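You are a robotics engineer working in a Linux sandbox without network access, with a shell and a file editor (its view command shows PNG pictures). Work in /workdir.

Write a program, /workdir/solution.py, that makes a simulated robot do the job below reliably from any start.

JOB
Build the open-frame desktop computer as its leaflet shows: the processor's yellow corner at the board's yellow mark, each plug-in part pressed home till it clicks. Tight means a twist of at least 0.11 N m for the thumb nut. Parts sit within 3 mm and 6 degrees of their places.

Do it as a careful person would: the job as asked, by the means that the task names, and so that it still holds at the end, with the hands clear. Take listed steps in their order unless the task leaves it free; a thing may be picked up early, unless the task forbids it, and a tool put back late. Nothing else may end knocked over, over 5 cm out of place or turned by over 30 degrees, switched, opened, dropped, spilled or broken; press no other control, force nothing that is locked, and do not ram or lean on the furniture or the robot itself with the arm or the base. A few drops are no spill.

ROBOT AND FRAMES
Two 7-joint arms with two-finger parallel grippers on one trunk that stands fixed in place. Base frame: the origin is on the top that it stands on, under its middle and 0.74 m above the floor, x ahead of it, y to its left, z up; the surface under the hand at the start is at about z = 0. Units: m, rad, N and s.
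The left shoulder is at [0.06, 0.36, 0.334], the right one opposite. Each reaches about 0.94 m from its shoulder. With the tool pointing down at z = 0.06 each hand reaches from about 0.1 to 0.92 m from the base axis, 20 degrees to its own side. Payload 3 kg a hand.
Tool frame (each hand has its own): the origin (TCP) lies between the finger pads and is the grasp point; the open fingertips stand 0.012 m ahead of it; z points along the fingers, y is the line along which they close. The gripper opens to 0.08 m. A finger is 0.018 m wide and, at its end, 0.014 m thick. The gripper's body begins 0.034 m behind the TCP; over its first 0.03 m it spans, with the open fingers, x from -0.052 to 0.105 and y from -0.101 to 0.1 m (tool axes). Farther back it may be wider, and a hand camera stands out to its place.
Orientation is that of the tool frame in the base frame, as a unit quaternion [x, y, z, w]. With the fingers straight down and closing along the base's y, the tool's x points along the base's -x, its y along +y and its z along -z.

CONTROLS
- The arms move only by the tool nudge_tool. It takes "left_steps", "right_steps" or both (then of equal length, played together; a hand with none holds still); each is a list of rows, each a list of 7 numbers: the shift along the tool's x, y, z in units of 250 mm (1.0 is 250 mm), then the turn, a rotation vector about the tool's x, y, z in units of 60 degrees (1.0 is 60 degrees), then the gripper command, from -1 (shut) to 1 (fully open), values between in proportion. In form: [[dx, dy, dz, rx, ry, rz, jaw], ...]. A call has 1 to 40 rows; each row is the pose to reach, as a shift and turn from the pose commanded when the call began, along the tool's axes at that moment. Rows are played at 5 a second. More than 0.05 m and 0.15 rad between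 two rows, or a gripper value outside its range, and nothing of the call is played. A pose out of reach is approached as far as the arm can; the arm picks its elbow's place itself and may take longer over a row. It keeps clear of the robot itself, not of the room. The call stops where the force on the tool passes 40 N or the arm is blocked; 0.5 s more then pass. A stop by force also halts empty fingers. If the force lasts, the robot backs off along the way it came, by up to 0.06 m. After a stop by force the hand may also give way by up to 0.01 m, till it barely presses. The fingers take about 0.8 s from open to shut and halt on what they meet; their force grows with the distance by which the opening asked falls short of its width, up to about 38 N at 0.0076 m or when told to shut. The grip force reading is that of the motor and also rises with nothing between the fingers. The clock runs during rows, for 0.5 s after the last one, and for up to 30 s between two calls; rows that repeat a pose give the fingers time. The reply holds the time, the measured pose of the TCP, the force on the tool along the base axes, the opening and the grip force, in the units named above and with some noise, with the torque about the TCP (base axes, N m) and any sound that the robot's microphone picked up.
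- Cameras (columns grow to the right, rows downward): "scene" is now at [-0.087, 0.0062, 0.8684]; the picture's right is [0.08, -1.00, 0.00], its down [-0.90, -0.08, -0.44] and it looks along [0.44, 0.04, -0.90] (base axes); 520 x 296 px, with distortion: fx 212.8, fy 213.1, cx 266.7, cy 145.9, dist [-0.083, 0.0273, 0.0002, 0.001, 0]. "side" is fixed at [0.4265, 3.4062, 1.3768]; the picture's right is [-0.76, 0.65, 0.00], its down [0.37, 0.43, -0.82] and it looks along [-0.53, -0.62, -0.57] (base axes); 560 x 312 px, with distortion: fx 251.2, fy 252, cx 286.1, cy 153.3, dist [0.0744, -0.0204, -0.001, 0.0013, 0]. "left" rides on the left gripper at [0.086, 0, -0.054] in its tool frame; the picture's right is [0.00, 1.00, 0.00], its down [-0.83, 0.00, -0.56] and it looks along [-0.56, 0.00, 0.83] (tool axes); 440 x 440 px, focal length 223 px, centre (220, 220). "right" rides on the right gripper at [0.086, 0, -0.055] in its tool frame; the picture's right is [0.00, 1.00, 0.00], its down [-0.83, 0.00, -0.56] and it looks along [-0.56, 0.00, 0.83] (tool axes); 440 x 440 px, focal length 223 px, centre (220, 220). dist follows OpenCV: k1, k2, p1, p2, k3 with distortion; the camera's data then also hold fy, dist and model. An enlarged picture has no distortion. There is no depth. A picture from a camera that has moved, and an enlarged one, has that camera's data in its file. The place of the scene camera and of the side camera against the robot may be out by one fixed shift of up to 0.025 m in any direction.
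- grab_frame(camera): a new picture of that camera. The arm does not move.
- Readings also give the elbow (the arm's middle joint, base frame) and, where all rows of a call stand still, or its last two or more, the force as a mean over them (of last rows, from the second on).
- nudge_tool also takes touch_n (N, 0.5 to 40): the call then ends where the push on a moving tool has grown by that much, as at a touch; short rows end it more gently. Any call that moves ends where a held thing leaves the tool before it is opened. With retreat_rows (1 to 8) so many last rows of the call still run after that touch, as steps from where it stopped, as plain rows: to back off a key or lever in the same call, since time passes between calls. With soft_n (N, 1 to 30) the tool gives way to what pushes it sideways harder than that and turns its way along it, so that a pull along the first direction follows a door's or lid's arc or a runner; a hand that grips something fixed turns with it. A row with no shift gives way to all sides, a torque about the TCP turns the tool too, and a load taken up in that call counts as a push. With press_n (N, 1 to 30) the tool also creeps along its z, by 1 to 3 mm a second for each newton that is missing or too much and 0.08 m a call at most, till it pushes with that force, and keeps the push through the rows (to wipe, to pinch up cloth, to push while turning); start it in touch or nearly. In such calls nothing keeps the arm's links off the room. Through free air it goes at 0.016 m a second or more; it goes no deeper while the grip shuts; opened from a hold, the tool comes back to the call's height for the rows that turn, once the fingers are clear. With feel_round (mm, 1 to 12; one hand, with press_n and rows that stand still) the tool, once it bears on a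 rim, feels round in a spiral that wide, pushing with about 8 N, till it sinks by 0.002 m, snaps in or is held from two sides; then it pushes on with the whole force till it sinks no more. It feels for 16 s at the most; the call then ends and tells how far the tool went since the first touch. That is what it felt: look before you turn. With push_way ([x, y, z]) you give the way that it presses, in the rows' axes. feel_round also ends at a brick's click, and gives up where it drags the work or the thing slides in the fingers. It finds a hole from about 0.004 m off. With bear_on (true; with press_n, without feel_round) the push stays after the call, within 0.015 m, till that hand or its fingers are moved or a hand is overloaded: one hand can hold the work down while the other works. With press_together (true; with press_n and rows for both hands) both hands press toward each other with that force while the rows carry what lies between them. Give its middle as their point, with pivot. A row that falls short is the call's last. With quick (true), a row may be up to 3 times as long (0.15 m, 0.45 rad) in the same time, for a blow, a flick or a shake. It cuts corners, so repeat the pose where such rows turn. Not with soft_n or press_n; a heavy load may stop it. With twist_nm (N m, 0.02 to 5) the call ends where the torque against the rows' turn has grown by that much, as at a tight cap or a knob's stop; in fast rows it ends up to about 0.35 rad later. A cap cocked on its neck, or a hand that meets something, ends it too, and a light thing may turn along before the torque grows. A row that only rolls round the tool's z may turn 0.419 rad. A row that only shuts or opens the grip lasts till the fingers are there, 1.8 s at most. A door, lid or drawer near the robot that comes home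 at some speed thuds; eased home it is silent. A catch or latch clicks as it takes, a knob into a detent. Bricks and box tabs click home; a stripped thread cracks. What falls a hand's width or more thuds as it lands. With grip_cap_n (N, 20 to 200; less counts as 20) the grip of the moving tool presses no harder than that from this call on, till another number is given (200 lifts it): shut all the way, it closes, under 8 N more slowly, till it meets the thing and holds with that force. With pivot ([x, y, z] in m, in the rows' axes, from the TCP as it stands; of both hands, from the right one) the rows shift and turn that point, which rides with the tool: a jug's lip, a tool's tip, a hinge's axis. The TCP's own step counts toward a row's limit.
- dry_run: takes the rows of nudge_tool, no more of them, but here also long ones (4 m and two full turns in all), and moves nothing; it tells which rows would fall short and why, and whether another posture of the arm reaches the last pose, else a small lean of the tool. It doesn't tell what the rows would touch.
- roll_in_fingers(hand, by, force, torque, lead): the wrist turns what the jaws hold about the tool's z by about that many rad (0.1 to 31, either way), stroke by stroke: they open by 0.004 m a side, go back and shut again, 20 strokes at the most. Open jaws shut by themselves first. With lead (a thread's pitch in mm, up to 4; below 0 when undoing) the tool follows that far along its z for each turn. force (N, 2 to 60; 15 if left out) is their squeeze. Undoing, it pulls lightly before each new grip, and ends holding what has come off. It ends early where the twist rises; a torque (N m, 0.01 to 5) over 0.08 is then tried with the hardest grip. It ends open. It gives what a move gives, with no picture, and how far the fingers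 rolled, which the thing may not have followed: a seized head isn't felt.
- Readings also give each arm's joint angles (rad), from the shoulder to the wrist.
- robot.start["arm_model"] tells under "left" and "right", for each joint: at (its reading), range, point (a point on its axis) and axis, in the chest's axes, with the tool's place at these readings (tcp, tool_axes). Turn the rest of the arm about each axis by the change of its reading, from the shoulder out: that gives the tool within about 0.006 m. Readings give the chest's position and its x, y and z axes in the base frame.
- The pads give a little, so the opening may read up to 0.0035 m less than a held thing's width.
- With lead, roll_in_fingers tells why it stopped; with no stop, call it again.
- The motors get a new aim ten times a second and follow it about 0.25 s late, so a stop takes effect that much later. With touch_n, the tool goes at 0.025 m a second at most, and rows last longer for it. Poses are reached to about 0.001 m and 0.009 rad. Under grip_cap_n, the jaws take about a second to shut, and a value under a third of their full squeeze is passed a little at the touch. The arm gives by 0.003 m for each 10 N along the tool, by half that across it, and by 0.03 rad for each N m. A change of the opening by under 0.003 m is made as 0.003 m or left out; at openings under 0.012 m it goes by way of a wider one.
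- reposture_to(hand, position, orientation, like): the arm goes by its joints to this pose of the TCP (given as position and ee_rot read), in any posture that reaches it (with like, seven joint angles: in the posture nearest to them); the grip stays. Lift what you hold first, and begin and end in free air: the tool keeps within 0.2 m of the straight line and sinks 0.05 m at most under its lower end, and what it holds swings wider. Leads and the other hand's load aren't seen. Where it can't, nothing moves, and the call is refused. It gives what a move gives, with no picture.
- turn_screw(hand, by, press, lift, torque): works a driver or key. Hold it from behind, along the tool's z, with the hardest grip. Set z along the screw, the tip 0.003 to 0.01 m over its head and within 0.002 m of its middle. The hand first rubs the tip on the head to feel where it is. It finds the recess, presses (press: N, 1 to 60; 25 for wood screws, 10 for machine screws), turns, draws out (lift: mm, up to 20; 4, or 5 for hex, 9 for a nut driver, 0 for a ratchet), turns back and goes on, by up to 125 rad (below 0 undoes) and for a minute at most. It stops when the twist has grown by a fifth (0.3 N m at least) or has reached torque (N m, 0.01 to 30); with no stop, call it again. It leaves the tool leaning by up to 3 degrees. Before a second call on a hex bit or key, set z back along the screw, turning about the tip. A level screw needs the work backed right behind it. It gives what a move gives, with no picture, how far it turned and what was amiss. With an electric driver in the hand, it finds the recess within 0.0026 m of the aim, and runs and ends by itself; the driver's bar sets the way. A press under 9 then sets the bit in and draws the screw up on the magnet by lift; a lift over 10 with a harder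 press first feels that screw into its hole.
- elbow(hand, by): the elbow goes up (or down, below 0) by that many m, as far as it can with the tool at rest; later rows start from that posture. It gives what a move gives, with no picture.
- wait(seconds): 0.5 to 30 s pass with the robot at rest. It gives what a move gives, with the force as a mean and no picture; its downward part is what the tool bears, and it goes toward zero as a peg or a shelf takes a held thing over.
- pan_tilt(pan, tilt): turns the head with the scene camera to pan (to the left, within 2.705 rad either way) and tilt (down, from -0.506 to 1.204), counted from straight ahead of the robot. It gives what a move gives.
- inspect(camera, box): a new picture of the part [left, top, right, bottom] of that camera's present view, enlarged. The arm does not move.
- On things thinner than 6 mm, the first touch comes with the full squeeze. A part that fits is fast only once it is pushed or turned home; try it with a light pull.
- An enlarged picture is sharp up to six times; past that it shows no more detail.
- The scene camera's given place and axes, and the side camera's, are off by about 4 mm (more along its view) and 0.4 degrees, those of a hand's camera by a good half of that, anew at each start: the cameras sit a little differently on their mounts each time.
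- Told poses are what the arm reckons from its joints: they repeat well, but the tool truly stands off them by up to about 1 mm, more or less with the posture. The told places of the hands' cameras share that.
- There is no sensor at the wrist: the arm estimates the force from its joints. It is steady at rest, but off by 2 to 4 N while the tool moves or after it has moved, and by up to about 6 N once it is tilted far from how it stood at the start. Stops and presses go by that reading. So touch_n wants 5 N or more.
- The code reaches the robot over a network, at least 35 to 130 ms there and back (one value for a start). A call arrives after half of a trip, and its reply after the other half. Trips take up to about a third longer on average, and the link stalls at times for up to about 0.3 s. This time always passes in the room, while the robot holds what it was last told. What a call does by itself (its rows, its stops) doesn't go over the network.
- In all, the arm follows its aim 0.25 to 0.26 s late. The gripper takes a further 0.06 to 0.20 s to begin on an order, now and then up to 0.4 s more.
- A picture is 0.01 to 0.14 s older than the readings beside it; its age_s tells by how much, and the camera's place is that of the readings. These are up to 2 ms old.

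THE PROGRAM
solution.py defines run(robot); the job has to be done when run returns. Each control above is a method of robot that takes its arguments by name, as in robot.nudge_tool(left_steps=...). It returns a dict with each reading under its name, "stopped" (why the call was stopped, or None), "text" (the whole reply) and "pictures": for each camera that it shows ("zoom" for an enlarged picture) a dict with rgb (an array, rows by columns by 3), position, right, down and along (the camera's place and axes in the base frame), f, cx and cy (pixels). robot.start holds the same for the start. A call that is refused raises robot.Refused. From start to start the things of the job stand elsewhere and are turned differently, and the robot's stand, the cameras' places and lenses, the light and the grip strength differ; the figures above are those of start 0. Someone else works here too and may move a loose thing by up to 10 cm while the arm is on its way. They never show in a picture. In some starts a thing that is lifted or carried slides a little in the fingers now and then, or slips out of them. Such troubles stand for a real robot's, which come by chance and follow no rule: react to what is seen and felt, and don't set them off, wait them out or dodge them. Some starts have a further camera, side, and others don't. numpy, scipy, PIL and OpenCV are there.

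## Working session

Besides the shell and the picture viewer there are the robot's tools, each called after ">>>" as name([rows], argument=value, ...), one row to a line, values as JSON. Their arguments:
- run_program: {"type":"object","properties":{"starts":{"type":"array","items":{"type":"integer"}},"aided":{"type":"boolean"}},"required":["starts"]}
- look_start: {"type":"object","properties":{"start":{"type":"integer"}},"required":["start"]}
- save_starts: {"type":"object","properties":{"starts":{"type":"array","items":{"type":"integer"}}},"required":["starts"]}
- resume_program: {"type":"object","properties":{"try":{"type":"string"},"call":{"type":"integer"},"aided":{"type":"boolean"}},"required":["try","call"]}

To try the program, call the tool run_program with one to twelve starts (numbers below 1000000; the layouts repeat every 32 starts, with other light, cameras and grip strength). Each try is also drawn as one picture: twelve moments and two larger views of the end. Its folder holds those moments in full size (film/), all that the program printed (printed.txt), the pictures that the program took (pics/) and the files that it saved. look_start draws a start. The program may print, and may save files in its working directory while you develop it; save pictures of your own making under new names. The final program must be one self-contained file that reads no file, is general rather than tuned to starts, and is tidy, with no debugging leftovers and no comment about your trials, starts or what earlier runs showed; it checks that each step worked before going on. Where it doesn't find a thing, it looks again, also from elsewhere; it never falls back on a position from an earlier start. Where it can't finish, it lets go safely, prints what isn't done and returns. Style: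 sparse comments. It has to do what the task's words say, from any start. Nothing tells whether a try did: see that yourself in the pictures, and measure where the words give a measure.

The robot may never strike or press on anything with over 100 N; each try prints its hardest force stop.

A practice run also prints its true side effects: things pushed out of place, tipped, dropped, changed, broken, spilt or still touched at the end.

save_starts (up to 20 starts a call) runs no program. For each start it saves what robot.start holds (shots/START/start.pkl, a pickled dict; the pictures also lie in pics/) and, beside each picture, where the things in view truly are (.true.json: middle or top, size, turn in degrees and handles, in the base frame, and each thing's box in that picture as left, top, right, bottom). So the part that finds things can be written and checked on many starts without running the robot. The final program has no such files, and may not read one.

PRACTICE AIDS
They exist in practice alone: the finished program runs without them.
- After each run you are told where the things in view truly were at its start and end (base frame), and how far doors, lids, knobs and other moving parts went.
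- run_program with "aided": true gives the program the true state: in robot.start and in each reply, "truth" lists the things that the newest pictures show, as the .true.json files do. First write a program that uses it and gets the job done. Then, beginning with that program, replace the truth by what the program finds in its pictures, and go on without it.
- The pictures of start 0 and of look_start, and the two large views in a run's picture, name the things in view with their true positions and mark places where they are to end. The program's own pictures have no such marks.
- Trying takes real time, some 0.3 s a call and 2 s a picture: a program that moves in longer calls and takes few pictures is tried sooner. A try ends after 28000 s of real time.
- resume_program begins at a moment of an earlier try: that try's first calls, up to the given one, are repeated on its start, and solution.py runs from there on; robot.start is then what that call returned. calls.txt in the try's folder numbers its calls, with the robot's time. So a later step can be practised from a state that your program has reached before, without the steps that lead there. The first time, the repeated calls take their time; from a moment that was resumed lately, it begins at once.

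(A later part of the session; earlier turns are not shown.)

```bash
cd /workdir && cat dev/p5_bench.py dev/p6_grip.py
```

```text
# ---------------------------------------------------------------- what is where

# How many there are of each loose part, and the score with which one usually shows.
LOOSE = {CARD: (1, 0.8), FAN: (1, 0.9), DRIVE: (1, 1.0), PAD: (1, 0.8), PROCESSOR: (1, 1.05), SINK: (1, 0.95),
         BUTTON: (1, 0.8), NUT: (4, 1.15), SPACER: (4, 1.15)}


class Thing:
    """A part at a pose; it rides with the thing or arm that it is `on`."""

    def __init__(self, part, T, on=None):
        self.part, self.local, self.on = part, T, on
        self.fitted, self.refused = False, []

    @property
    def T(self):
        return self.local if self.on is None else self.on.T @ self.local

    @property
    def middle(self):
        return apply(self.T, self.part.shape.middle)

    @property
    def points(self):
        return apply(self.T, self.part.shape.points)

    def put(self, T, on):
        self.local, self.on = rigid(T if on is None else inv(on.T) @ T), on


class Bench:
    def __init__(self, robot):
        self.robot, self.things, self.room, self.clicks = robot, [], [], 0
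        self.arms = [Arm(robot, side, self) for side in ('left', 'right')]
        self.arms[0].other, self.arms[1].other = self.arms[::-1]
        self.bounds = np.array([(-120.0, -760.0), (760.0, 760.0)])
        self.frame = self.board = self.holder = None

    def add(self, part, T, on=None):
        self.things.append(Thing(part, T, on))
        return self.things[-1]

    def standing(self, *but):
        return [(thing.part.shape, thing.T) for thing in self.things if thing not in but and not isinstance(thing.on, Arm)]

    def walls(self):
        return [(Shape([box(*np.outer(half, (-1, 1)).ravel(), 'any')], 1e4), T) for T, half in self.room]

    def boxes(self):
        return [(T @ pose(*shape.middle), shape.half) for shape, T in self.standing() if shape not in (LEAFLET.shape, FOOTING.shape)]

    def dress(self, views, *but):
        """Tells the views what stands in them, leaving out what is to be looked for."""
        for view in views:
            view.others = self.standing(*but, *view.moving) + [pair for key, pair in view.moving.items() if key not in but]
        return views

    def use(self, arm):
        if not arm.other.held:
            arm.other.park()

    # ---- the first look round

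    def head_view(self, frame):
        picture = self.robot.inspect(camera='scene', box=frame)['pictures']['zoom']
        return View(picture, camera_pose(picture))

    def overview(self):
        """The head camera gives the walls and the three big things."""
        self.room = [(pose(1200, 0, 0), np.array([560, 2000, 2000])), (pose(0, -1020, 0), np.array([2000, 500, 2000]))]
        for arm in self.arms:
            arm.calibrate()
        self.add(FOOTING, pose())
        for pan, tilt in (0, 1.05), (0.12, 0.95), (-0.12, 1.15):
            self.robot.pan_tilt(pan=pan, tilt=tilt)
            near, wide = self.head_view([105, 70, 415, 246]), self.head_view([40, 0, 480, 250])
            found = {part: self.big_thing(part, near) for part in (FRAME, BOARD, STOCKED)}
            leaflet = search(LEAFLET.shape, [pose(540, 0, 0, rz=-90)], [wide], grid((160, 260, 0), 6),
                             (8, 8, 15, 0.5, 0.5, 1), 'any', 6)
            log('overview', [(p.name, round(s, 2), show(T)) for p, (s, T) in found.items()], leaflet.score, show(leaflet.T))  #dbg
            if min(score for score, _ in found.values()) > 0.35 and leaflet.score > 0.45:
                break
        else:
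            raise Trouble('the frame, the board, the card holder or the leaflet was not found')
        wide.others = [(LEAFLET.shape, leaflet.T)]
        mat = search(MAT.shape, [shifted(leaflet.T, 180)], [wide], grid((60, 60, 0), 6), (8, 8, 15, 0.1, 0.1, 0.5), 'any', 6)
        self.frame, self.board = self.add(FRAME, found[FRAME][1]), self.add(BOARD, found[BOARD][1])
        self.holder = self.add(HOLDER, found[STOCKED][1])
        for part, T in IN_HOLDER:
            self.add(part, T, self.holder)
        self.leaflet = self.add(LEAFLET, pose(*leaflet.T[:2, 3], rz=-90))
        self.mat = pose(*mat.T[:2, 3])
        self.furnish()

    def big_thing(self, part, view):
        sight = Sight(view)
        T = TopView(sight, 5, self.bounds).matches(part, pose(), 1)[0][1]
        T[2, 3] = BOARD_ON_STAND if part is BOARD else 0
        fits = [refine(part.shape, T @ pose(rz=turn), [view], (8, 8, 0.1, 0.1, 0.1, 3), 'table', reach=(6, 4, 3, 2))
                for turn in (0, 90, 180, 270)]
        return max(((fit.score + 0.5 * sight.painted(part.shape, fit.T)[0], fit.T) for fit in fits), key=lambda pair: pair[0])

    def furnish(self):
        """The walls stand behind the leaflet and along the mat's right edge; the bench's far left is taken."""
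        foot, y = self.leaflet.T[0, 3], self.mat[1, 3]
        self.room = [(pose(foot + 675, 0, 0), np.array([500, 2000, 2000])), (pose(0, y - 1122, 0), np.array([2000, 500, 2000])),
                     (pose(0, y + 1120, 0), np.array([2000, 500, 200])),
                     (pose(*self.leaflet.T[:2, 3], ry=27) @ pose(60, 0, 148), np.array([62, 212, 152]))]
        self.bounds = np.array([(-60, y - 630), (foot + 180, y + 610)])

    def shift_all(self, x, y):
        for thing in self.frame, self.board, self.holder, self.leaflet:
            thing.put(shifted(thing.T, x, y), None)
        self.mat = shifted(self.mat, x, y)
        self.furnish()

    def sweep(self, phase=0):
        """Pictures from above that cover the bench."""
        (x0, y0), (x1, y1) = self.bounds
        views = []
        for arm in self.arms:
            self.use(arm)
            side = np.sign(arm.home[1, 3])
            rows = [y for y in np.linspace(y0 + 150, y1 - 150, 5 + phase % 2) if (y * side > 0) == True]
            for k, y in enumerate(sorted(rows, key=abs)):
                for x in np.linspace(x0 + 170, x1 - 230, 2 + phase % 2)[::1 if k % 2 else -1]:
                    for pull in 0.4, 0.6, 0.8:
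                        eye = np.r_[(1 - pull) * np.array([x, y]) + pull * np.array([340, 250 * side]), 470 - 40 * (phase % 3)]
                        if arm.go(hand_looking(eye, (x, y, 0), 25 * (phase % 3 and (-1) ** phase))):
                            views.append(arm.look(2.0))
                            break
        return views

    def look_down(self, place, height=430.0, span=200.0, turn=0.0, aside=(0, 0)):
        """A picture from above that takes in `span` round the place."""
        for arm in sorted(self.arms, key=lambda arm: abs(norm(arm.chain.points[0, :2] - place[:2]) - 400)):
            self.use(arm)
            for pull in 0.1, 0.35, 0.6, 0.85:
                eye = np.r_[(1 - pull) * place[:2] + pull * np.array([340, 0.55 * arm.home[1, 3]]) + aside, height]
                if arm.go(hand_looking(eye, place, turn)):
                    return [arm.look(np.clip(0.98 * norm(eye - place) / span, 1, 6))]
        return []

    def survey(self):
        views = self.dress(self.look_down(self.frame.middle), self.frame)
        fit = search(FRAME.shape, [self.frame.T], views, grid((39, 39, 0), 3), (5, 5, 0.1, 0.05, 0.05, 2), 'table', 3)
        if fit.score > 0.4:
            self.shift_all(*(fit.T[:2, 3] - self.frame.T[:2, 3]))
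        views = self.sweep()
        for thing, shape in (self.frame, FRAME.shape), (self.board, BOARD.shape), (self.holder, STOCKED.shape):
            self.dress(views, thing, *(t for t in self.things if t.on is thing))
            fit = search(shape, [thing.T], views, grid((15, 15, 0), 3), (5, 5, 0.1, 0.05, 0.05, 2), 'table', 3)
            log('survey', thing.part.name, round(fit.score, 2), show(fit.T), show(thing.T))  #dbg
            thing.put(fit.T, None)
        self.add(REST, shifted(self.board.T, z=-self.board.T[2, 3]))
        leads = {part: [] for part in LOOSE}
        for phase, share in enumerate((0.82, 0.78, 0.66)):
            if self.missing():
                self.gather(self.sweep(phase) if phase else views, leads, share)

    def missing(self):
        return [part for part, (count, _) in LOOSE.items() if sum(thing.part is part for thing in self.things) < count]

    def gather(self, views, leads, share):
        """Adds the loose parts that show with that share of their usual score, the big ones first."""
        tops = [TopView(Sight(view), 2, self.bounds) for view in self.dress(views)]
        for part in self.missing():
            leads[part] += [lead for top in tops for lead in spot(top, part, part.rests)]
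            for score, T in sorted(leads[part], key=lambda lead: -lead[0]):
                if score > share * LOOSE[part][1] and part in self.missing() and self.vacant(part, apply(T, part.shape.middle)):
                    self.add(part, T)
                    log('found', part.name, round(score, 2), show(T))  #dbg

    def vacant(self, part, middle):
        for thing in self.things:
            if thing.part.body is not None and thing.part is not BOARD or thing.part is PAD and part is not PROCESSOR:
                above = apply(inv(thing.T), (*middle[:2], thing.middle[2]))
                if (np.abs(above - thing.part.shape.middle) < thing.part.shape.half + 3).all():
                    return False
        return not self.on_leaflet(middle)

    def on_leaflet(self, place):
        return place[0] > self.leaflet.T[0, 3] - 2 and abs(place[1] - self.leaflet.T[1, 3]) < 212

    # ---- looking again

    def look_round(self, place, span):
        height = place[2] + np.clip(1.5 * span, 230, 430)
        return self.dress([view for turn in (0, 120, 240)
                           for view in self.look_down(place, height, span, 0, 0.4 * height * pose(rz=turn + 60)[:2, 0])])

    def leads(self, relief, views, part):
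        """The few likeliest poses of a missing part: by its outline if it has little colour, and by its paints."""
        found, traces = [], [Trace(view, part) for view in views]
        if part in (SINK, CARD):
            for top in [TopView(Sight(view), 2.5, self.bounds) for view in views]:
                found += [(2 * score - 1, T) for score, T in spot(top, part, ANY_WAY)]
        found += [settle(relief, traces, part, place, part.radius / 2 + 8, 400)[0] for place in traces_on(relief, traces, part)]
        found = [(score, T) for score, T in found if not self.on_leaflet(apply(T, part.shape.middle))]
        found.sort(key=lambda lead: -lead[0])
        log('leads', part.name, *[np.r_[10 * score, apply(T, part.shape.middle), tilt_of(T)] for score, T in found[:6]])  #dbg
        return [T for score, T in found if score > max(0.1, 0.4 * found[0][0])]

    def seek(self, part, place=None, hints=()):
        """Looks for a part that is missing: at the poses `hints`, round the place where it was last, then everywhere."""
        relief, tried, leads = Relief(self.standing(), self.bounds), [], list(hints)
        for look in range(0 if place is not None else 3, 6):
            if look:
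                views = self.look_round(np.r_[place[:2], 20], 50 + 120 * look) if look < 3 else self.dress(self.sweep(look - 2))
                dump('seek', self.robot, views, part.shape, pose(), pose())  #dbg
                leads = self.leads(relief, views, part)
            middles, count = [apply(T, part.shape.middle) for T in leads], len(tried)
            for middle in middles:
                if len(tried) < count + 3 and all(norm(middle - other) > 15 for _, _, other in tried):
                    views = self.look_round(middle, part.radius + 55)
                    guesses = [T for T, other in zip(leads, middles) if norm(middle - other) < 25][:4]
                    tried.append((*pin_down(relief, views, part, middle, guesses), middle if look else middle + 99))
                    dump('pin', self.robot, views, part.shape, np.array(guesses), tried[-1][1])  #dbg
                    if tried[-1][0] > 0.8:
                        break
            score, T, _ = max(tried, key=lambda option: option[0], default=(0, None, None))
            if score > 0.8 - 0.15 * min(look, 1) - 0.03 * look:
                log('FOUND', part.name, score, show(T), apply(T, part.shape.middle))  #dbg
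                return self.add(part, T)
        raise Trouble(f'the {part.name} was not found')

    def find_base(self, base):
        """Looks for the frame or the board when it is not where it was."""
        for arm in self.arms:
            arm.park()
        for turn in 0, 50, -50:
            views = self.dress(self.look_down(base.middle, 430, 260, turn), base, *(t for t in self.things if t.on is base))
            guesses = [turned(base.T, base.middle, rz=angle) for angle in range(-30, 31, 3)]
            fit = search(base.part.shape, guesses, views, grid((112, 112, 0), 4), (5, 5, 0.1, 0, 0, 2), 'table', 4)
            log('find base', fit.score, show(fit.T))  #dbg
            if fit.score > 0.3:
                return base.put(fit.T, base.on)
        raise Trouble(f'the {base.part.name} was not found')


# ---------------------------------------------------------------- choosing a grip

DOWN = np.array([0, 0, -1.0])
NUT_OPENING = 19.5


class Seat:
    """Where a part belongs on its `base`. It meets the base `mouth` above there, and may be let go from `stands` down."""

    def __init__(self, part, base, place, mouth, stands=0.0):
        self.part, self.base, self.local, self.mouth, self.stands = part, base, pose(*place), mouth, stands
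        self.clicks = part not in (SPACER, BOARD, NUT, PROCESSOR)

    @property
    def T(self):
        return self.base.T @ self.local


class Grip:
    """The tool's pose in the part's frame; the fingertips reach `depth` past the face that they come from."""

    def __init__(self, T, width, depth=0.0, cost=0.0, rough=False):
        self.T, self.width, self.depth, self.cost, self.rough = T, width, depth, cost, rough


@functools.lru_cache(None)
def grips(part, way, tilts=(0,)):
    """Grips that come along `way`, one of the part's axes; the best come first."""
    way, found = np.array(way), []
    down = np.abs(way).argmax()
    for across, sign, whole in itertools.product({0, 1, 2} - {down}, (1, -1), (False, True)):
        body = part.body.copy()
        if whole:
            body[across] = part.shape.points[:, across].min(), part.shape.points[:, across].max()
        size, middle = body[:, 1] - body[:, 0], body.mean(1)
        repeated = down == 2 and (part.turns != 1 and sign < 0 or part.turns in (0, 4) and across == 0)
        repeated |= whole and (way[2] < 0 or np.abs(body - part.body).max() < 2)
        if size[across] > 68 or repeated or (part is BUTTON and across == 2):
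            continue
        T = np.eye(4)
        T[:3, 1], T[:3, 2] = sign * np.eye(3)[across], way
        T[:3, 0] = np.cross(T[:3, 1], T[:3, 2])
        length = size[3 - down - across]
        depths = {min(d, size[down] - 0.3) for d in (3.3, 4.5, 5.5, 6.5, 8, 11, 14, 18, 22)}
        offsets = np.linspace(-1, 1, 11) * max(length / 2 - 9, length / 2 + 4 if length < 45 else 0)
        if part.turns == 0 and across != 2:
            depths, offsets = (depths, [0]) if down == 2 else ([size[down] - 0.3], offsets)
        pads = [grid((8, 0, 9), 1) + (0, side * (size[across] / 2 - 0.8), 3) for side in (-1, 1)]
        for depth, offset, tilt in itertools.product(depths, offsets, tilts):
            G = T.copy()
            G[:3, 3] = middle + way * (depth - size[down] / 2) + offset * T[:3, 0]
            overlap = min(18, length, length / 2 + 9 - abs(offset))
            cost = 16 / depth + 3 * (1 - overlap / min(18, length)) + abs(offset) / 20 + abs(tilt) / 12 + size[across] / 100
            G = G @ pose(ry=tilt) @ pose(z=-12)
            if (clearance(finger_shape(round(size[across]) + 2), G, [(part.shape, pose())]) > 0
                    and (not whole or all(part.shape.distance(apply(G, pad)).min() < 0 for pad in pads))):
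                found.append(Grip(G, size[across], depth, cost + whole))
    return sorted(found, key=lambda grip: grip.cost)


def equals(part, T):
    """The poses that leave the part looking as it does at T."""
    return [T @ pose(rz=turn) for turn in np.arange(0, 360, 360 / (part.turns or 36))]


def room_for(tool, opening, things):
    """How far the hand keeps off the things, the bench and the zone that the robot guards round its arms' feet."""
    hand = hand_shape(round(2 * opening) / 2)
    palm = apply(tool, hand.samples[hand.samples[:, 2] < -33, :3])[:, :2] - SHOULDERS[int(tool[1, 3] < 0)]
    room = min(norm(palm, axis=1).min() - 103, 0.8 + apply(tool, hand.points)[:, 2].min())
    return room if room < 0 else min(room, clearance(hand, tool, things))


def hidden(tool, things):
    """Does anything stand between the hand's camera and its fingertips?"""
    eye = (tool @ MOUNT)[:3, 3]
    sight = apply(tool, (0, 0, 8)) - eye
    return any(shape.cast(apply(inv(T), eye), unit(sight)[None] @ T[:3, :3])[0][0] < norm(sight) - 3 for shape, T in things)


def tightness(room):
    return np.inf if room < 0.3 else 1.5 / (room + 0.3)


def awkward(tool):
    return 0.1 * (1 + tool[0, 0])


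def loosened(width):
    return max(12.0, width + 4)


def screwing(tool, seat):
    return hand_down(*seat.T[:2, 3], seat.T[2, 3] + 16.5, yaw_of(tool) + 180)


class Plan:
    """`arm` takes the thing with `grip`; with a `second` grip it then hands it to the other arm."""

    def __init__(self, cost=np.inf, arm=None, grip=None, opening=None, tool=None, second=None):
        self.cost, self.arm, self.grip, self.opening, self.tool, self.second = cost, arm, grip, opening, tool, second


class Planner:
    """Weighs grips on one thing; `slack` is how much tighter than planned a seat may turn out."""

    def __init__(self, bench, thing, slack=0.0):
        self.bench, self.thing, self.slack, self.efforts, self.rooms = bench, thing, slack, {}, {}
        self.things = bench.standing(thing) + bench.walls()[:2]

    def effort(self, arm, T):
        key = arm, tuple(np.round(T[:3, 3] / 30)), tuple(np.round(T[:3, :3].ravel() * 3))
        if key not in self.efforts:
            space = Space(arm.chain, self.bench.room, [], ())
            self.efforts[key] = 0.4 * arm.posture(T, space, False, abs(T[2, 2]) < 0.8)[0]
        return self.efforts[key] + sum(9 for side, S in self.thing.refused if side == arm.side and near(S, T, 6, 20))

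    def taking(self, tool, grip):
        """The cost of taking the thing with the tool there, and how far to open for it."""
        options = []
        for extra in 16, 10, 6:
            opening = max(12, min(80, grip.width + extra))
            room = room_for(tool, opening, self.things)
            options.append((tightness(room) + 4 / extra, opening))
            if room > 3:
                break
        cost, opening = min(options)
        return cost + (np.isfinite(cost) and hidden(tool, self.things)), opening

    def setting(self, tool, grip, seat):
        """The cost of setting the thing down with the tool there, and how far above its seat to let go."""
        if seat.part is NUT:
            upright = screwing(tool, seat)
            cost = tightness(room_for(shifted(tool, z=4), 20, self.things) + self.slack) + 4 * hidden(upright, self.things)
            return cost + (np.isfinite(cost) and 60 / (np.ptp(self.arc(upright)) + 1)), 0.0
        options = [(np.inf, 0.0)]
        for rise in np.unique(np.linspace(0, seat.stands, 3)):
            above = shifted(tool, z=rise)
            room = min(room_for(above, opening, self.things) for opening in (grip.width, loosened(grip.width)))
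            options.append((tightness(room if room > 0.3 else min(0.3, room + self.slack)) + (0.7 + rise / 3 if rise else 0), rise))
            if room > 2:
                break
        return min(options)

    def arc(self, tool):
        """How far the hand can roll either way round a nut."""
        def free(angle):
            key = round(yaw_of(tool @ pose(rz=angle)) / 2)
            if key not in self.rooms:
                self.rooms[key] = room_for(tool @ pose(rz=angle), NUT_OPENING, self.things)
            return self.rooms[key] > 0.5
        return [way * len(list(itertools.takewhile(free, way * np.arange(1, 25)))) for way in (-2, 2)]

    def endings(self, grip, seat):
        return [(*self.setting(T @ grip.T, grip, seat), T @ grip.T) for T in equals(seat.part, seat.T)]

    def easiest(self, arm, options):
        """Of (cost, extra, tool) options, the best once the arm's effort is counted."""
        best = np.inf, None, None
        for cost, extra, tool in sorted(options, key=lambda option: option[0] + awkward(option[2])):
            if cost + awkward(tool) >= best[0]:
                break
            best = min(best, (cost + awkward(tool) + self.effort(arm, tool), extra, tool), key=lambda option: option[0])
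        return best

    def direct(self, seat):
        """One hand takes the thing from above and sets it in."""
        part, best = self.thing.part, Plan()
        for grip in grips(part, tuple(DOWN), (0, -15, 15)) if self.thing.T[2, 2] > 0.7 else ():
            if grip.cost + 0.7 >= best.cost:
                break
            ends = self.endings(grip, seat)
            if grip.cost + min(end[0] for end in ends) + 0.4 >= best.cost:
                continue
            starts = [(*self.taking(T @ grip.T, grip), T @ grip.T) for T in equals(part, self.thing.T)]
            for arm in self.bench.arms:
                start, end = self.easiest(arm, starts), self.easiest(arm, ends)
                if grip.cost + start[0] + end[0] < best.cost:
                    best = Plan(grip.cost + start[0] + end[0], arm, grip, *start[1:])
        return best

    def seconds(self, seat, arm):
        """The best few grips with which that arm can set the thing in, each with its cost."""
        found = []
        for grip in grips(seat.part, tuple(DOWN)):
            if found and grip.cost > found[0][0] + 1.2:
                break
            cost = grip.cost + self.easiest(arm, self.endings(grip, seat))[0]
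            found = sorted(found + [(cost, grip)], key=lambda pair: pair[0])
        return [(cost, grip) for cost, grip in found[:30] if np.isfinite(cost)]

    def relayed(self, seat):
        """One hand takes the thing as it lies and hands it to the other."""
        part, best = self.thing.part, Plan()
        for arm in self.bench.arms:
            seconds = self.seconds(seat, arm.other)
            for T in equals(part, self.thing.T) if seconds else ():
                way = np.round(DOWN @ T[:3, :3] * 0.62)
                if DOWN @ T[:3, :3] @ way < (0.8 if part.turns else 0.99):
                    continue
                for grip in grips(part, tuple(way), (0, -15, 15, -30, 30)):
                    if grip.cost + seconds[0][0] + 0.8 >= best.cost:
                        break
                    cost, opening = self.taking(T @ grip.T, grip)
                    cost += grip.cost
                    for more, second in seconds:
                        if cost + more >= best.cost:
                            break
                        total = cost + more + tightness(between(grip, second))
                        if total < best.cost and total + self.effort(arm, T @ grip.T) < best.cost:
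                            best = Plan(total + self.effort(arm, T @ grip.T), arm, grip, opening, T @ grip.T, second)
        return best

    def pinch(self, v):
        """Judges a pinch given by yaw, lean, roll and a shift from the thing's middle: (cost, (grip, opening), tool)."""
        thing = self.thing
        tool = hand_down(*thing.middle, *v[:2]) @ pose(rx=v[2]) @ pose(v[3], 0, v[5])
        P = apply(inv(tool) @ thing.T, thing.part.shape.samples[:, :3])
        P = P[(np.abs(P[:, 0]) < 9) & (P[:, 2] < 12)]
        if len(P) < 4 or P[:, 2].min() < -26 or not 3 < np.ptp(P[:, 1]) < 72:
            return np.inf, None, None
        width, middle = np.ptp(P[:, 1]), (P[:, 1].max() + P[:, 1].min()) / 2
        ends = [P[side * (P[:, 1] - middle) > width / 2 - 0.5] for side in (-1, 1)]
        hold = min(np.minimum(9 - np.abs(end[:, 0]), 12 - end[:, 2]).max() for end in ends)
        aside = np.sign(v[4]) * np.clip(abs(v[4]) - 25, 0, 38 - width / 2)
        tool, opening = tool @ pose(y=middle + aside), np.clip(width + 2 * abs(aside) + 9, 12, 80)
        skew = 1 - np.abs(tool[:3, 1] @ thing.T[:3, :3]).max() if thing.part.turns else 0
        cost = 8 / (hold + 0.01) + 20 * skew + abs(v[1]) / 40 + abs(v[2]) / 15 + abs(v[3]) / 40 + (abs(middle) + abs(aside)) / 6
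        if cost < 25:
            wrist = np.array([apply(tool, (0, 0, -back)) for back in (130, 190, 250, 310)])
            free = min([ball_distance(wrist, STAND).min() - 20] + [box_distance(wrist, *b).min() for b in self.bench.room]) - 55
            room = min(room_for(tool, jaw, self.things) for jaw in np.linspace(opening, width, 2 + int(abs(aside) / 6)))
            cost += min(tightness(room), 30 - room) + max(0, 10 - free) / 5
        else:
            cost += 60
        return cost, (Grip(inv(thing.T) @ tool, width, 18 - P[:, 2].min(), rough=True), opening), tool

    def rough(self):
        """Any pinch by which the thing can be carried to a roomier place."""
        rng, reach = np.random.default_rng(len(self.thing.refused)), self.thing.part.radius
        low, high = np.array([(-180, -35, -25, -reach - 6, -60, -reach / 2 - 12), (180, 60, 25, reach + 6, 60, 6)])
        seeds = rng.uniform(low, high, (2500, 6))
        seeds[:, 1:3] *= rng.random((2500, 2)) < (0.7, 0.3)
        options = []
        for v in sorted(seeds, key=lambda v: self.pinch(v)[0])[:24]:
            best = self.pinch(v)
            for spread in 0.97 ** np.arange(70):
                step = rng.normal(size=6) * spread * (12, 12, 8, 5, 15, 3) * (rng.random(6) < 0.5)
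                trial = self.pinch(v + step)
                v, best = (v + step, trial) if trial[0] < best[0] else (v, best)
            options += [best] * int(best[0] < 30)
        log('pinches', np.array([option[0] for option in options]))  #dbg
        (cost, extra, tool), arm = min(((self.easiest(arm, options), arm) for arm in self.bench.arms), key=lambda pair: pair[0][0])
        return Plan() if tool is None else Plan(cost, arm, *extra, tool)


def between(first, second):
    """The room between two hands that hold one part."""
    least = 6.0
    for a, b in (first.width, second.width + 10), (loosened(first.width) + 2, second.width):
        least = min(least, clearance(hand_shape(round(a)), first.T, [(hand_shape(round(b)), second.T)]))
        if least < 0.3:
            break
    return least
```

```bash
cd /workdir && cat dev/dev.py dev/m1.py dev/m7.py dev/m8.py; cat lg.py | head -30
```

```text
import pickle, time, traceback, json, base64, warnings
warnings.filterwarnings('ignore', 'Gimbal')
np.set_printoptions(suppress=True, precision=2, linewidth=200)
LOG = open('log.txt', 'w')
PARTS = {k: v for k, v in globals().items() if isinstance(v, Part)}
def log(*a):
    print(*[round(float(x), 2) if isinstance(x, (float, np.floating)) else ','.join('%.1f' % v for v in x) if isinstance(x, np.ndarray) and x.ndim == 1 else x for x in a], file=LOG, flush=True)
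def show(T):
    return np.r_[T[:3, 3], Rotation.from_matrix(T[:3, :3]).as_euler('xyz', degrees=True)]
class Spy:
    def __init__(s, robot):
        s.r = robot; s.start = robot.start; s.Refused = robot.Refused; s.n = 0; s.full = open('full.txt', 'w'); s.t = 0; s.t0 = time.time()
    def __getattr__(s, name):
        def f(**kw):
            s.n += 1
            brief = {k: (np.round(v[-1], 3).tolist(), len(v)) if k.endswith('_steps') else v for k, v in kw.items()}
            try: r = getattr(s.r, name)(**kw)
            except s.Refused as e:
                log('#%d' % s.n, name, 'REFUSED', e); print('#%d' % s.n, name, brief, 'REFUSED', e, file=s.full, flush=True); raise
            print('#%d' % s.n, name, brief, '\n' + r['text'], file=s.full, flush=True)
            s.t = r.get('t', s.t)
            if name == 'inspect' or name == 'wait' and 'heard' not in r['text'] and not r['stopped']: pass
            else:
                extra = [l for l in r['text'].split('\n') if l and not l.startswith(('t:', 'left_', 'right_', 'chest', 'head pan', 'left joints allow', 'right joints allow', 'stops so far'))]
                side = kw.get('hand') or ('left' if 'left_steps' in kw else 'right')
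                opts = {k: v for k, v in kw.items() if not k.endswith('_steps') and k not in ('hand', 'position', 'orientation', 'like')}
                if (extra or set(opts) - {'touch_n', 'pan', 'tilt'} or r['stopped']) and side + '_position' in r:
                    log('#%d' % s.n, name, opts, 'z %.1f F' % (1000 * r[side + '_position'][2]), np.array(r[side + '_contact_force']), 'Mz', r[side + '_moment'][2], 'w %.1f' % (1000 * r[side + '_grip_width']), ' | '.join(extra).replace('the force on the tool changed by as much as was asked', 'TOUCH').replace("; the commanded pose now lies on the row's line, as far along as the tool got", ' (on line)'))
            return r
        return f
def checkpoint(job, label, *_):
    import io, sys, types
    def plain(o, memo):
        if isinstance(o, Spy): return ('@', 'robot')
        if isinstance(o, Part): return ('@', [k for k, v in PARTS.items() if v is o][0])
        if type(o).__name__ in ('Thing', 'Arm', 'Bench', 'Job', 'Chain', 'Seat', 'Grip'):
            if id(o) not in memo:
                memo[id(o)] = None; memo[id(o)] = (type(o).__name__, {k: plain(v, memo) for k, v in o.__dict__.items()})
            return ('#', id(o))
        if isinstance(o, list): return [plain(x, memo) for x in o]
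        if isinstance(o, tuple): return ('()', [plain(x, memo) for x in o])
        if isinstance(o, dict): return ('{}', [(plain(k, memo), plain(v, memo)) for k, v in o.items()])
        if isinstance(o, View): return None
        return o
    memo = {}; root = plain(job, memo)
    pickle.dump((job.robot.n, root, memo), open('ck_%s.pk' % label, 'wb'))
    log('== checkpoint', label, 'call', job.robot.n, 't', job.robot.t, 'real %.0f' % (time.time() - job.robot.t0))
def restore(data, robot):
    n, root, memo = pickle.loads(data); made = {k: object.__new__(globals()[c]) for k, (c, _) in memo.items()}
    def back(o):
        if isinstance(o, list): return [back(x) for x in o]
        if isinstance(o, tuple):
            t, v = o
            return (robot if v == 'robot' else PARTS[v]) if t == '@' else made[v] if t == '#' else tuple(back(x) for x in v) if t == '()' else {back(a): back(b) for a, b in v}
        return o
    for k, (c, d) in memo.items(): made[k].__dict__.update({a: back(b) for a, b in d.items()})
    robot.n = n
    return back(root)
def dump(tag, robot, views, shape, T0, T):
    names = {id(p.shape): k for k, p in PARTS.items()}
    def name(sh): return names.get(id(sh)) or [(s.points, s.paint) for s in sh.solids]
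    pickle.dump(dict(shape=name(shape), T0=T0, T=T, views=[dict(rgb=v.rgb, f=v.f, c=v.c, T=v.T, others=[(name(s), X) for s, X in v.others]) for v in views]), open('%03d_%s.pk' % (robot.n, tag), 'wb'))
def run(robot):
    robot=Spy(robot)
    try:
        if STATE: job=restore(STATE,robot); [a.read(robot.start) for a in job.bench.arms]
        else: job=Job(robot)
        try:
            if not STATE:
                job.bench.overview(); job.bench.survey(); job.list_seats(); checkpoint(job,'survey')
            job.build()
        except (Trouble, robot.Refused) as e:
            log('STOPPED',e,traceback.format_exc()); print('Stopped:',e,len(job.seats))
        job.withdraw(); log('END',robot.n,robot.t)
    except Exception: log('EXC',traceback.format_exc()); print('EXC')
import os
RNG = None
class Dropper:
    """forces one drop per seat"""
    when = None; count = 0
def truth_of(robot, tag):
    out = {}
    for cam in ('left', 'right', 'scene'):
        r = robot.grab_frame(camera=cam)
        for t in r.get('truth', []): out[(t['name'], tuple(t['centre']))] = t
    json.dump(list(out.values()), open('%03d_truth.json' % robot.n, 'w'))
    return list(out.values())
def force_drop(arm):
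    Dropper.when = None
    d = np.r_[RNG.normal(size=2) * 6, 0] * (arm.T[2, 3] > 75) * RNG.integers(2)
    log('DROP', arm.held.part.name, show(arm.held.T))
    a = arm.aim
    rows = [(shifted(a, *d * k), min(80, arm.width + 16)) for k in (1, 2, 2, 2)]
    steps = [[*(untwist(inv(a) @ T) / np.repeat([250, 60], 3)).tolist(), float(j) / 40 - 1] for T, j in rows]
    arm.read(arm.robot.nudge_tool(**{arm.side + '_steps': steps})); arm.aim = arm.T; arm.jaw = rows[-1][1]
    raise Lost
_play, _follow, _seek, _lower, _regard = Arm.play, Arm.follow, Bench.seek, Job.lower, Job.regard
def play(self, rows, **o):
    r = _play(self, rows, **o)
    if self.held and Dropper.when == 'lift' and o.get('touch_n') == 25: force_drop(self)
    return r
def follow(self, path, T):
    if self.held and Dropper.when == 'transit' and Dropper.count:
        q = path[0] + RNG.uniform(0.1, 1) * (path[1] - path[0]) if len(path) > 2 or RNG.random() < 2 else path[1]
        _follow(self, [path[0], q], self.chain.tools(q)[0]); force_drop(self)
    return _follow(self, path, T)
def regard(self, arm):
    Dropper.count += 1
    if Dropper.when == 'risen': force_drop(arm)
    return _regard(self, arm)
def lower(self, arm, seat, *a):
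    if Dropper.when == 'seat': force_drop(arm)
    return _lower(self, arm, seat, *a)
def seek(self, part, *a):
    t0 = time.time()
    try: thing = _seek(self, part, *a)
    except Trouble: thing = None
    tr = truth_of(self.robot, 'seek')
    ref = thing.middle if thing else (a[0] if a else np.zeros(3))
    same = sorted([t for t in tr if part.name in t['name']], key=lambda t: norm(1000 * np.array(t['centre']) - ref))
    log('SEEK', part.name, 'real %.0f' % (time.time() - t0), thing and thing.middle, thing and tilt_of(thing.T), 'TRUE', *([same[0]['name'], 1000 * np.array(same[0]['centre']), same[0].get('tilt'), same[0].get('yaw')] if same else [[t['name'] for t in tr]]))
    if thing is None: raise Trouble('not found ' + part.name)
    return thing
def screw_down(self, arm, seat):
    self.ease(arm); arm.open_to(NUT_OPENING); seat.local = seat.local @ pose(z=4.3); arm.held.put(seat.T, seat.base)
    arm.move(shifted(arm.aim, z=35), step=8); arm.rise(); return True
Arm.play, Arm.follow, Bench.seek, Job.lower, Job.regard, Job.screw_down = play, follow, seek, lower, regard, screw_down
def run(robot):
    global RNG
    robot = Spy(robot)
    RNG = np.random.default_rng(int(1e4 * abs(robot.start['right_position'][0])) + SEED)
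    try:
        if STATE: job = restore(STATE, robot); [a.read(robot.start) for a in job.bench.arms]
        else: job = Job(robot); job.bench.overview(); job.bench.survey(); job.list_seats(); checkpoint(job, 'survey')
        while job.seats:
            seat = job.seats[0]
            chance = {SPACER: 0.5, NUT: 0.5, BOARD: 0.3}.get(seat.part, 0.8)
            Dropper.when, Dropper.count = RNG.choice(['lift', 'risen', 'transit', 'seat'], p=[.2, .25, .45, .1]) if RNG.random() < chance else None, 0
            try: job.fill(seat)
            except (Trouble, robot.Refused) as e:
                log('STOPPED', seat.part.name, e, traceback.format_exc()); print('Stopped:', e, len(job.seats))
                Dropper.when = None; job.withdraw()
                if seat.part in (SPACER, BOARD): break
            job.seats.pop(0); checkpoint(job, len(job.seats))
        job.withdraw(); log('END', robot.n, robot.t)
    except Exception: log('EXC', traceback.format_exc()); print('EXC')
SEED = 0
def truth_of(robot, name):
    out = {}
    for cam in ('left', 'right', 'scene'):
        for t in robot.grab_frame(camera=cam).get('truth', []): out[(t['name'], tuple(t['centre']))] = t
    log('TRUTH', [(t['centre'], t['yaw'], t['tilt']) for t in out.values() if name in t['name']])
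def run(robot):
    robot=Spy(robot)
    try:
        job=Job(robot); b=job.bench; b.overview(); b.survey(); job.list_seats(); checkpoint(job,'survey')
        L,R=b.arms
        card=[t for t in b.things if t.part is CARD][0]; log('wall',b.room[1][0][1,3]+500, show(card.T))
        v=b.look_down(card.middle,330,200); dump('wall',robot,b.dress(v),MAT.shape,b.mat,b.mat); truth_of(robot,'graphics')
        top=card.middle+(0,15,9.5+12)
        tool=hand_down(*top,90,0)
        if room_for(tool,0,b.standing(card)+b.walls()[:2])<1: tool=hand_down(*top,-90,0)
        log('room',room_for(tool,0,b.standing(card)+b.walls()[:2]))
        R.open_to(0)
        if R.go(shifted(tool,z=60)):
            R.move(shifted(tool,z=8),step=8); R.move(shifted(tool,z=-5),step=2,touch_n=6)
            R.move(shifted(R.aim,y=40),step=5,press_n=8); log(show(R.T),R.force); R.move(shifted(R.aim,z=60)); truth_of(robot,'graphics')
        R.open_to(80); job.bench.things.remove(card); b.seek(CARD,card.middle)
        while job.seats[0].part is not NUT: job.fill(job.seats[0]); job.seats.pop(0)
        checkpoint(job,'nuts')
        seat=job.seats[-12]
        th=min([t for t in b.things if t.part is NUT],key=lambda t:gap(t.T,seat.T)[0]); pl=Planner(b,th)
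        g=[g for g in grips(NUT,tuple(DOWN)) if g.depth==4.5][0]
        (c,op,tool),arm=min(((pl.easiest(a,[(*pl.taking(T@g.T,g),T@g.T) for T in equals(NUT,th.T)]),a) for a in b.arms),key=lambda p:p[0][0])
        th.put(tool@inv(g.T),None)
        if job.grasp(arm,th,g,op):
            arm.move(shifted(arm.aim,z=30)); arm.rise(); job.regard(arm)
            flip=pose(z=10,rx=180); arm=job.hand_over(arm,Grip(flip@pose(rz=90)@g.T,16,4.5)); th.local=th.local@flip
            log('flipped',job.set_in(arm,seat)); truth_of(robot,'nut')
        job.withdraw()
    except Exception: log('EXC',traceback.format_exc()); print('EXC')
"""lg.py RUN [skip-regex] [from-regex]: compact log"""
import sys,re,glob
f=glob.glob(f'runs/{sys.argv[1]}*/log.txt')[0]; skip=sys.argv[2] if len(sys.argv)>2 else '^$'; on=len(sys.argv)<4; out=[]
for l in open(f):
    l=l.rstrip()
    on=on or re.search(sys.argv[3],l)
    if not on or re.search(skip,l): continue
    if l.startswith('push '):
        v=list(map(float,l.split()[1:])); p=' %.1f/%.0f'%tuple(v[:2])+('/%.2f'%v[2] if len(v)>2 and abs(v[2])>0.2 else '')
        if out and out[-1].startswith('push '): out[-1]+=p
        else: out.append('push'+p)
    else: out.append(re.sub(r'nudge_tool |reposture_to |stopped \((left|right) hand\): |; the commanded pose is now the measured one','',l).replace('-0.0,','0,')[:230])
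print('\n'.join(out))
```

```bash
cd /workdir && python3 lg.py runs/035_start39 'option|nut seen|push' | cut -c1-170 | head -120
```

```text
Traceback (most recent call last):
  File "/workdir/lg.py", line 3, in <module>
    f=glob.glob(f'runs/{sys.argv[1]}*/log.txt')[0]; skip=sys.argv[2] if len(sys.argv)>2 else '^$'; on=len(sys.argv)<4; out=[]
      ~~~~~~~~~~~~~~~~~~~~~~~~~~~~~~~~~~~~~~~~~^^^
IndexError: list index out of range
```

```bash
cd /workdir && python3 lg.py 035 'option|nut seen|push|regard|^base|^stud|^room|^locate|lowered|^rise' | cut -c1-170 | head -90; ls runs/035_start39 | head -30; ls runs/035_start39/pics | wc -l
```

```text
calibration left 1.7,-1.1,3.4 0.84
calibration left 1.8,-1.1,3.4 0.88
calibration right -0.2,-1.5,3.9 0.91
calibration right -0.2,-1.5,3.9 0.9
overview [('frame', np.float64(1.06), array([ 284.03, -131.63,   -0.  ,   -0.02,    0.03,    0.39])), ('main board', np.float64(0.59), array([315.97, 139.24,  23.  ,  -0.
survey frame 0.68 296.1,-141.8,0.1,0.1,0.0,0.5 296.1,-141.9,0,0,0.0,0.4
survey main board 0.59 319.1,129.8,23.2,0,0,-94.5 328.1,128.9,23.0,0,0.0,-91.9
survey card holder 0.72 311.5,-380.2,0,0.0,0.0,-90.1 310.2,-378.1,0,0,0,-91.1
found graphics card 1.06 420.4,-604.0,17.0,90.0,0.0,-161.9
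found fan 0.89 480.3,-230.3,0.1,0.0,0.0,0.2
found drive 1.08 545.4,-424.3,0,0.0,0.0,7.0
found processor block 0.66 478.1,-39.3,0.0,0.0,0.0,112.3
found processor 1.03 486.6,-31.6,0,0.0,0.0,-4.7
found thumb nut 1.19 469.2,215.3,0.0,0.0,0.0,0.0
found thumb nut 1.17 154.2,-0.8,0.0,0.0,0.0,-0.0
found thumb nut 1.16 387.2,373.9,0.0,0.0,0.0,-0.0
found spacer 1.15 185.4,292.4,0.0,0.0,0.0,-0.0
found spacer 1.15 64.1,91.0,0.0,0.0,0.0,0.0
found spacer 1.14 442.1,94.5,0.0,0.0,0.0,0.0
found spacer 1.08 107.4,61.9,0.0,0.0,0.0,0.0
found heat sink 0.98 476.1,-125.1,0.0,0.0,0.0,97.6
found thumb nut 1.17 483.4,138.0,0.0,0.0,0.0,0.0
found power button 0.61 270.4,-377.2,15.9,90.0,0.0,-149.3
== checkpoint survey call 142 t 178.8 real 92
wall -725.29 420.4,-604.0,17.0,90.0,0.0,-161.9
TRUTH [([0.394, -0.575, 0.01], -162.0, 90)]
#152 {'touch_n': 6} z 31.4 F 0.7,-1.0,0.3 Mz -0.02 w 0.0 stopped in row 6 (right hand): TOUCH (on line)
#153 {'press_n': 8} z 31.6 F 0.6,-5.0,7.8 Mz -0.14 w 0.0
394.7,-522.0,31.6,-179.8,-0.1,-90.2 0.6,-5.0,7.8
TRUTH [([0.396, -0.539, 0.01], -162.0, 90)]
leads graphics card 7.5,396.1,-538.1,9.4,90.0 7.4,396.2,-539.1,9.4,90.0 7.0,395.4,-539.3,9.4,90.0 3.0,395.1,-539.6,9.4,90.0 2.0,396.2,-539.7,9.4,90.0 1.0,395.4,-541.3,9.4
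leads graphics card 16.8,392.5,-541.3,9.0,88.6 11.3,396.2,-539.3,9.4,90.0 10.6,396.8,-538.8,9.4,90.0 9.6,397.3,-537.2,9.4,90.0 7.6,395.4,-538.2,9.4,90.0 6.6,395.8,-538.5,
leads graphics card 11.2,396.4,-539.3,9.4,90.0 8.1,395.5,-538.9,9.4,90.0 7.2,395.2,-539.6,9.4,90.0 6.7,395.6,-539.0,9.4,90.0 6.1,394.5,-539.0,14.0,93.3 5.4,396.7,-539.5,9
leads graphics card 10.3,396.5,-538.9,9.4,90.0 4.8,396.1,-538.9,9.4,90.0 4.3,428.2,-508.8,75.6,90.0 3.4,395.4,-543.9,5.8,79.1 3.3,417.8,-514.3,75.6,90.0 2.7,400.2,-546.0,
leads graphics card 13.6,394.1,-540.2,14.1,89.4 11.5,395.4,-538.3,9.4,90.0 11.4,395.9,-538.8,9.4,90.0 10.8,395.9,-539.4,9.4,90.0 8.6,396.1,-538.5,9.4,90.0 7.1,395.0,-539.
FOUND graphics card 0.5 422.5,-566.9,15.9,89.2,0.3,-161.9 396.1,-538.7,8.7
plan spacer 4.95 left grip 3.1,0.0,17.6,180.0,-15.0,180.0 depth 8 open 28.0 110.5,61.9,17.6,-180.0,-15.0,-180.0 None
LOST spacer 107.4,61.9,0.0,0.0,0.0,0.0
leads spacer 16.9,256.2,29.3,6.3,87.3 10.9,106.3,62.4,7.9,178.5 6.1,15.8,-41.7,65.2,94.4 2.4,237.9,44.7,5.7,94.8 2.3,42.6,279.9,23.8,85.7 -1.8,187.9,99.2,7.8,172.9
FOUND spacer 1.3 106.3,62.2,13.8,-180.0,0,-4.7 106.3,62.2,6.8
plan spacer 10.1 right grip 3.1,0.0,-7.1,0.0,-15.0,0.0 depth 4.5 open 28.0 109.1,63.5,20.9,-180.0,15.0,25.3 0.0,0.0,20.5,180.0,0.0,180.0
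width 10.7 for 12.0 N 30.7 -0.3,-0.1,-0.5
meetings 1.8,1.8,1.9,1.9,1.9,1.9,1.9,1.9,2.0,2.0,2.0,2.0,2.0,2.0,2.0,2.1,2.1,2.2,2.3,2.3,2.4,2.8,3.0,3.0,3.8,4.4,4.6,6.3,inf,inf
width 10.9 for 12.0 N 30.8 -0.2,0,-0.6
#441 {'touch_n': 7} z 33.8 F -1.2,1.0,0.5 Mz 0.06 w 10.9 stopped in row 17 (left hand): TOUCH (on line)
plan spacer 5.0 right grip 3.1,0.0,17.6,180.0,-15.0,180.0 depth 8 open 28.0 66.8,92.6,17.6,180.0,-15.0,-150.0 None
LOST spacer 64.1,91.0,0.0,0.0,0.0,30.0
leads spacer 10.6,64.9,92.8,6.9,8.4 7.2,-64.1,34.3,10.7,150.5 6.2,219.4,76.2,-9.1,88.5 3.6,38.1,282.5,28.0,98.9 3.6,27.4,-40.3,74.0,90.0 0.1,178.2,125.7,-4.8,101.5
FOUND spacer 1.23 64.6,92.2,14.2,180.0,0.0,-110.5 64.6,92.2,7.2
plan spacer 8.26 left grip 0.0,0.0,-5.5,0.0,0.0,0.0 depth 6.5 open 28.0 64.6,92.2,19.7,-180.0,0,59.5 0.0,0.0,20.5,180.0,0.0,180.0
#481 REFUSED it found no way there; nothing moved
#483 REFUSED it found no way there; nothing moved
#484 {} z 183.5 F -0.5,1.4,-0.6 Mz 0.08 w 49.8 left hand out of reach, approached as far as the arm can: row 1 (row 1: the arm would meet the robot's body; short by 0.011
plan spacer 10.23 left grip 3.1,0.0,-7.1,0.0,-15.0,0.0 depth 4.5 open 28.0 65.7,94.0,20.0,-179.9,14.8,39.5 0.0,0.0,20.5,180.0,0.0,180.0
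width 10.5 for 12.0 N 30.9 0.2,0.8,0.2
meetings 1.9,1.9,1.9,2.0,2.0,2.0,2.0,2.0,2.0,2.1,2.1,2.2,2.2,2.2,2.2,2.3,2.4,2.6,2.6,2.7,2.8,2.9,3.2,3.4,3.6,3.8,3.9,4.2,4.3,4.7
width 10.4 for 12.0 N 31.5 0.4,-0.1,-0.3
#547 {'touch_n': 7} z 33.2 F 0.8,-0.7,-0.5 Mz 0.01 w 10.4 stopped in row 17 (right hand): TOUCH (on line)
plan spacer 2.78 right grip 0.0,0.0,15.0,180.0,0.0,180.0 depth 11 open 28.0 442.1,94.5,15.0,-180.0,0.0,-180.0 None
width 11.1 for 12.0 N 30.8 -0.2,-0.1,-0.0
#584 {'touch_n': 7} z 27.3 F 0.6,-0.3,-0.6 Mz -0.07 w 11.1 stopped in row 16 (right hand): TOUCH (on line)
plan spacer 5.12 right grip -3.1,0.0,17.6,180.0,15.0,180.0 depth 8 open 28.0 188.3,291.4,17.6,180.0,15.0,-20.0 None
width 11.1 for 12.0 N 30.5 0.2,0.1,-0.4
#621 {'touch_n': 7} z 30.3 F 1.7,0.0,-0.5 Mz -0.12 w 10.9 stopped in row 17 (right hand): TOUCH (on line)
plan main board 2.38 left grip -72.7,2.4,20.0,180.0,0.0,-90.0 depth 22 open 40.7 327.2,202.1,43.2,-180.0,0,175.5 None
width 25.0 for 24.7 N 31.3 -0.2,0.3,-0.1
#658 {'touch_n': 7} z 49.9 F -2.2,-0.2,-2.7 Mz 0.15 w 24.8 stopped in row 10 (left hand): TOUCH (on line)
== checkpoint nuts call 662 t 904.1 real 498
width 13.9 for 16.0 N 31.4 -0.1,0.3,-0.7
meetings 1.7,1.8,1.8,1.8,1.8,1.8,1.8,1.8,1.8,1.8,1.8,1.9,1.9,1.9,1.9,2.0,2.0,2.0,2.0,2.1,2.1,2.1,2.2,2.6,2.6,2.9,3.0,3.1,3.4,3.4
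width 13.9 for 16 N 30.4 0.2,-0.3,-0.1
#719 {'touch_n': 7} z 46.8 F 1.3,-1.2,0.5 Mz -0.18 w 13.9 stopped in row 8 (right hand): TOUCH (on line)
arc [np.float64(-46.0), np.float64(46.0)] 371.3,-64.4,45.9,-180.0,0.0,-148.9
strokes 276.0 0.16
strokes 552.0 0.3
strokes 828.0 0.23
strokes 1104.0 -0.12
strokes 1380.0 -0.04
nut end  -0.04 -0.33 N 30.9 t 1150.1
flipped False
TRUTH [([0.469, 0.216, 0.005], -104.0, 0), ([0.387, 0.375, 0.005], 49.0, 0), ([0.372, -0.064, 0.034], 62.0, 180), ([0.484, 0.138, 0.005], 74.0, 0)]
145_wall.pk
168_seek.pk
177_pin.pk
187_seek.pk
244_seek.pk
276_seek.pk
285_pin.pk
342_seek.pk
348_loc.pk
360_seek.pk
371_pin.pk
383_pin.pk
387_loc.pk
391_loc.pk
399_held.pk
404_held.pk
409_loc.pk
413_loc.pk
424_held.pk
428_base.pk
430_held.pk
434_base.pk
436_stud.pk
438_held.pk
453_loc.pk
464_seek.pk
473_pin.pk
480_loc.pk
491_loc.pk
495_loc.pk
400
```

```bash
cd /workdir && ls runs/035_start39/*.pk | tail -22 | tr '\n' ' '; cat sh.py; cat dev/ed.py
```

```text
runs/035_start39/618_held.pk runs/035_start39/632_loc.pk runs/035_start39/636_loc.pk runs/035_start39/644_held.pk runs/035_start39/647_base.pk runs/035_start39/649_held.pk runs/035_start39/653_base.pk runs/035_start39/655_held.pk runs/035_start39/666_loc.pk runs/035_start39/670_loc.pk runs/035_start39/678_held.pk runs/035_start39/682_held.pk runs/035_start39/687_loc.pk runs/035_start39/691_loc.pk runs/035_start39/702_held.pk runs/035_start39/706_base.pk runs/035_start39/708_held.pk runs/035_start39/712_base.pk runs/035_start39/714_stud.pk runs/035_start39/716_held.pk runs/035_start39/ck_nuts.pk runs/035_start39/ck_survey.pk """sh.py RUN pattern... : overlays of dumped fits -> v/a.png"""
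import sys; sys.path.insert(0,'dev')
from off import *
ims=[]
for pat in sys.argv[2:]:
    for f in sorted(glob.glob(f'runs/{sys.argv[1]}*/{pat}*.pk')):
        sh,T0,T,vs,n=case(f)
        for v in vs:
            im=overlay(v,[(sh,T)],1.0).copy(); cv2.putText(im,os.path.basename(f)[:-3],(2,14),0,.5,(255,255,0),1); ims.append(im)
sheet(ims,'v/a.png',min(4,len(ims)),.9 if len(ims)>6 else 1)
def sub(p,*pairs):
    p='/workdir/dev/'+p; s=open(p).read()
    for a,b in pairs:
        assert s.count(a)==1,(p,a,s.count(a)); s=s.replace(a,b)
    open(p,'w').write(s)
def cut(p,a,b,new):
    p='/workdir/dev/'+p; s=open(p).read(); i=s.index(a); j=s.index(b,i) if b else len(s)
    open(p,'w').write(s[:i]+new+s[j:])
```

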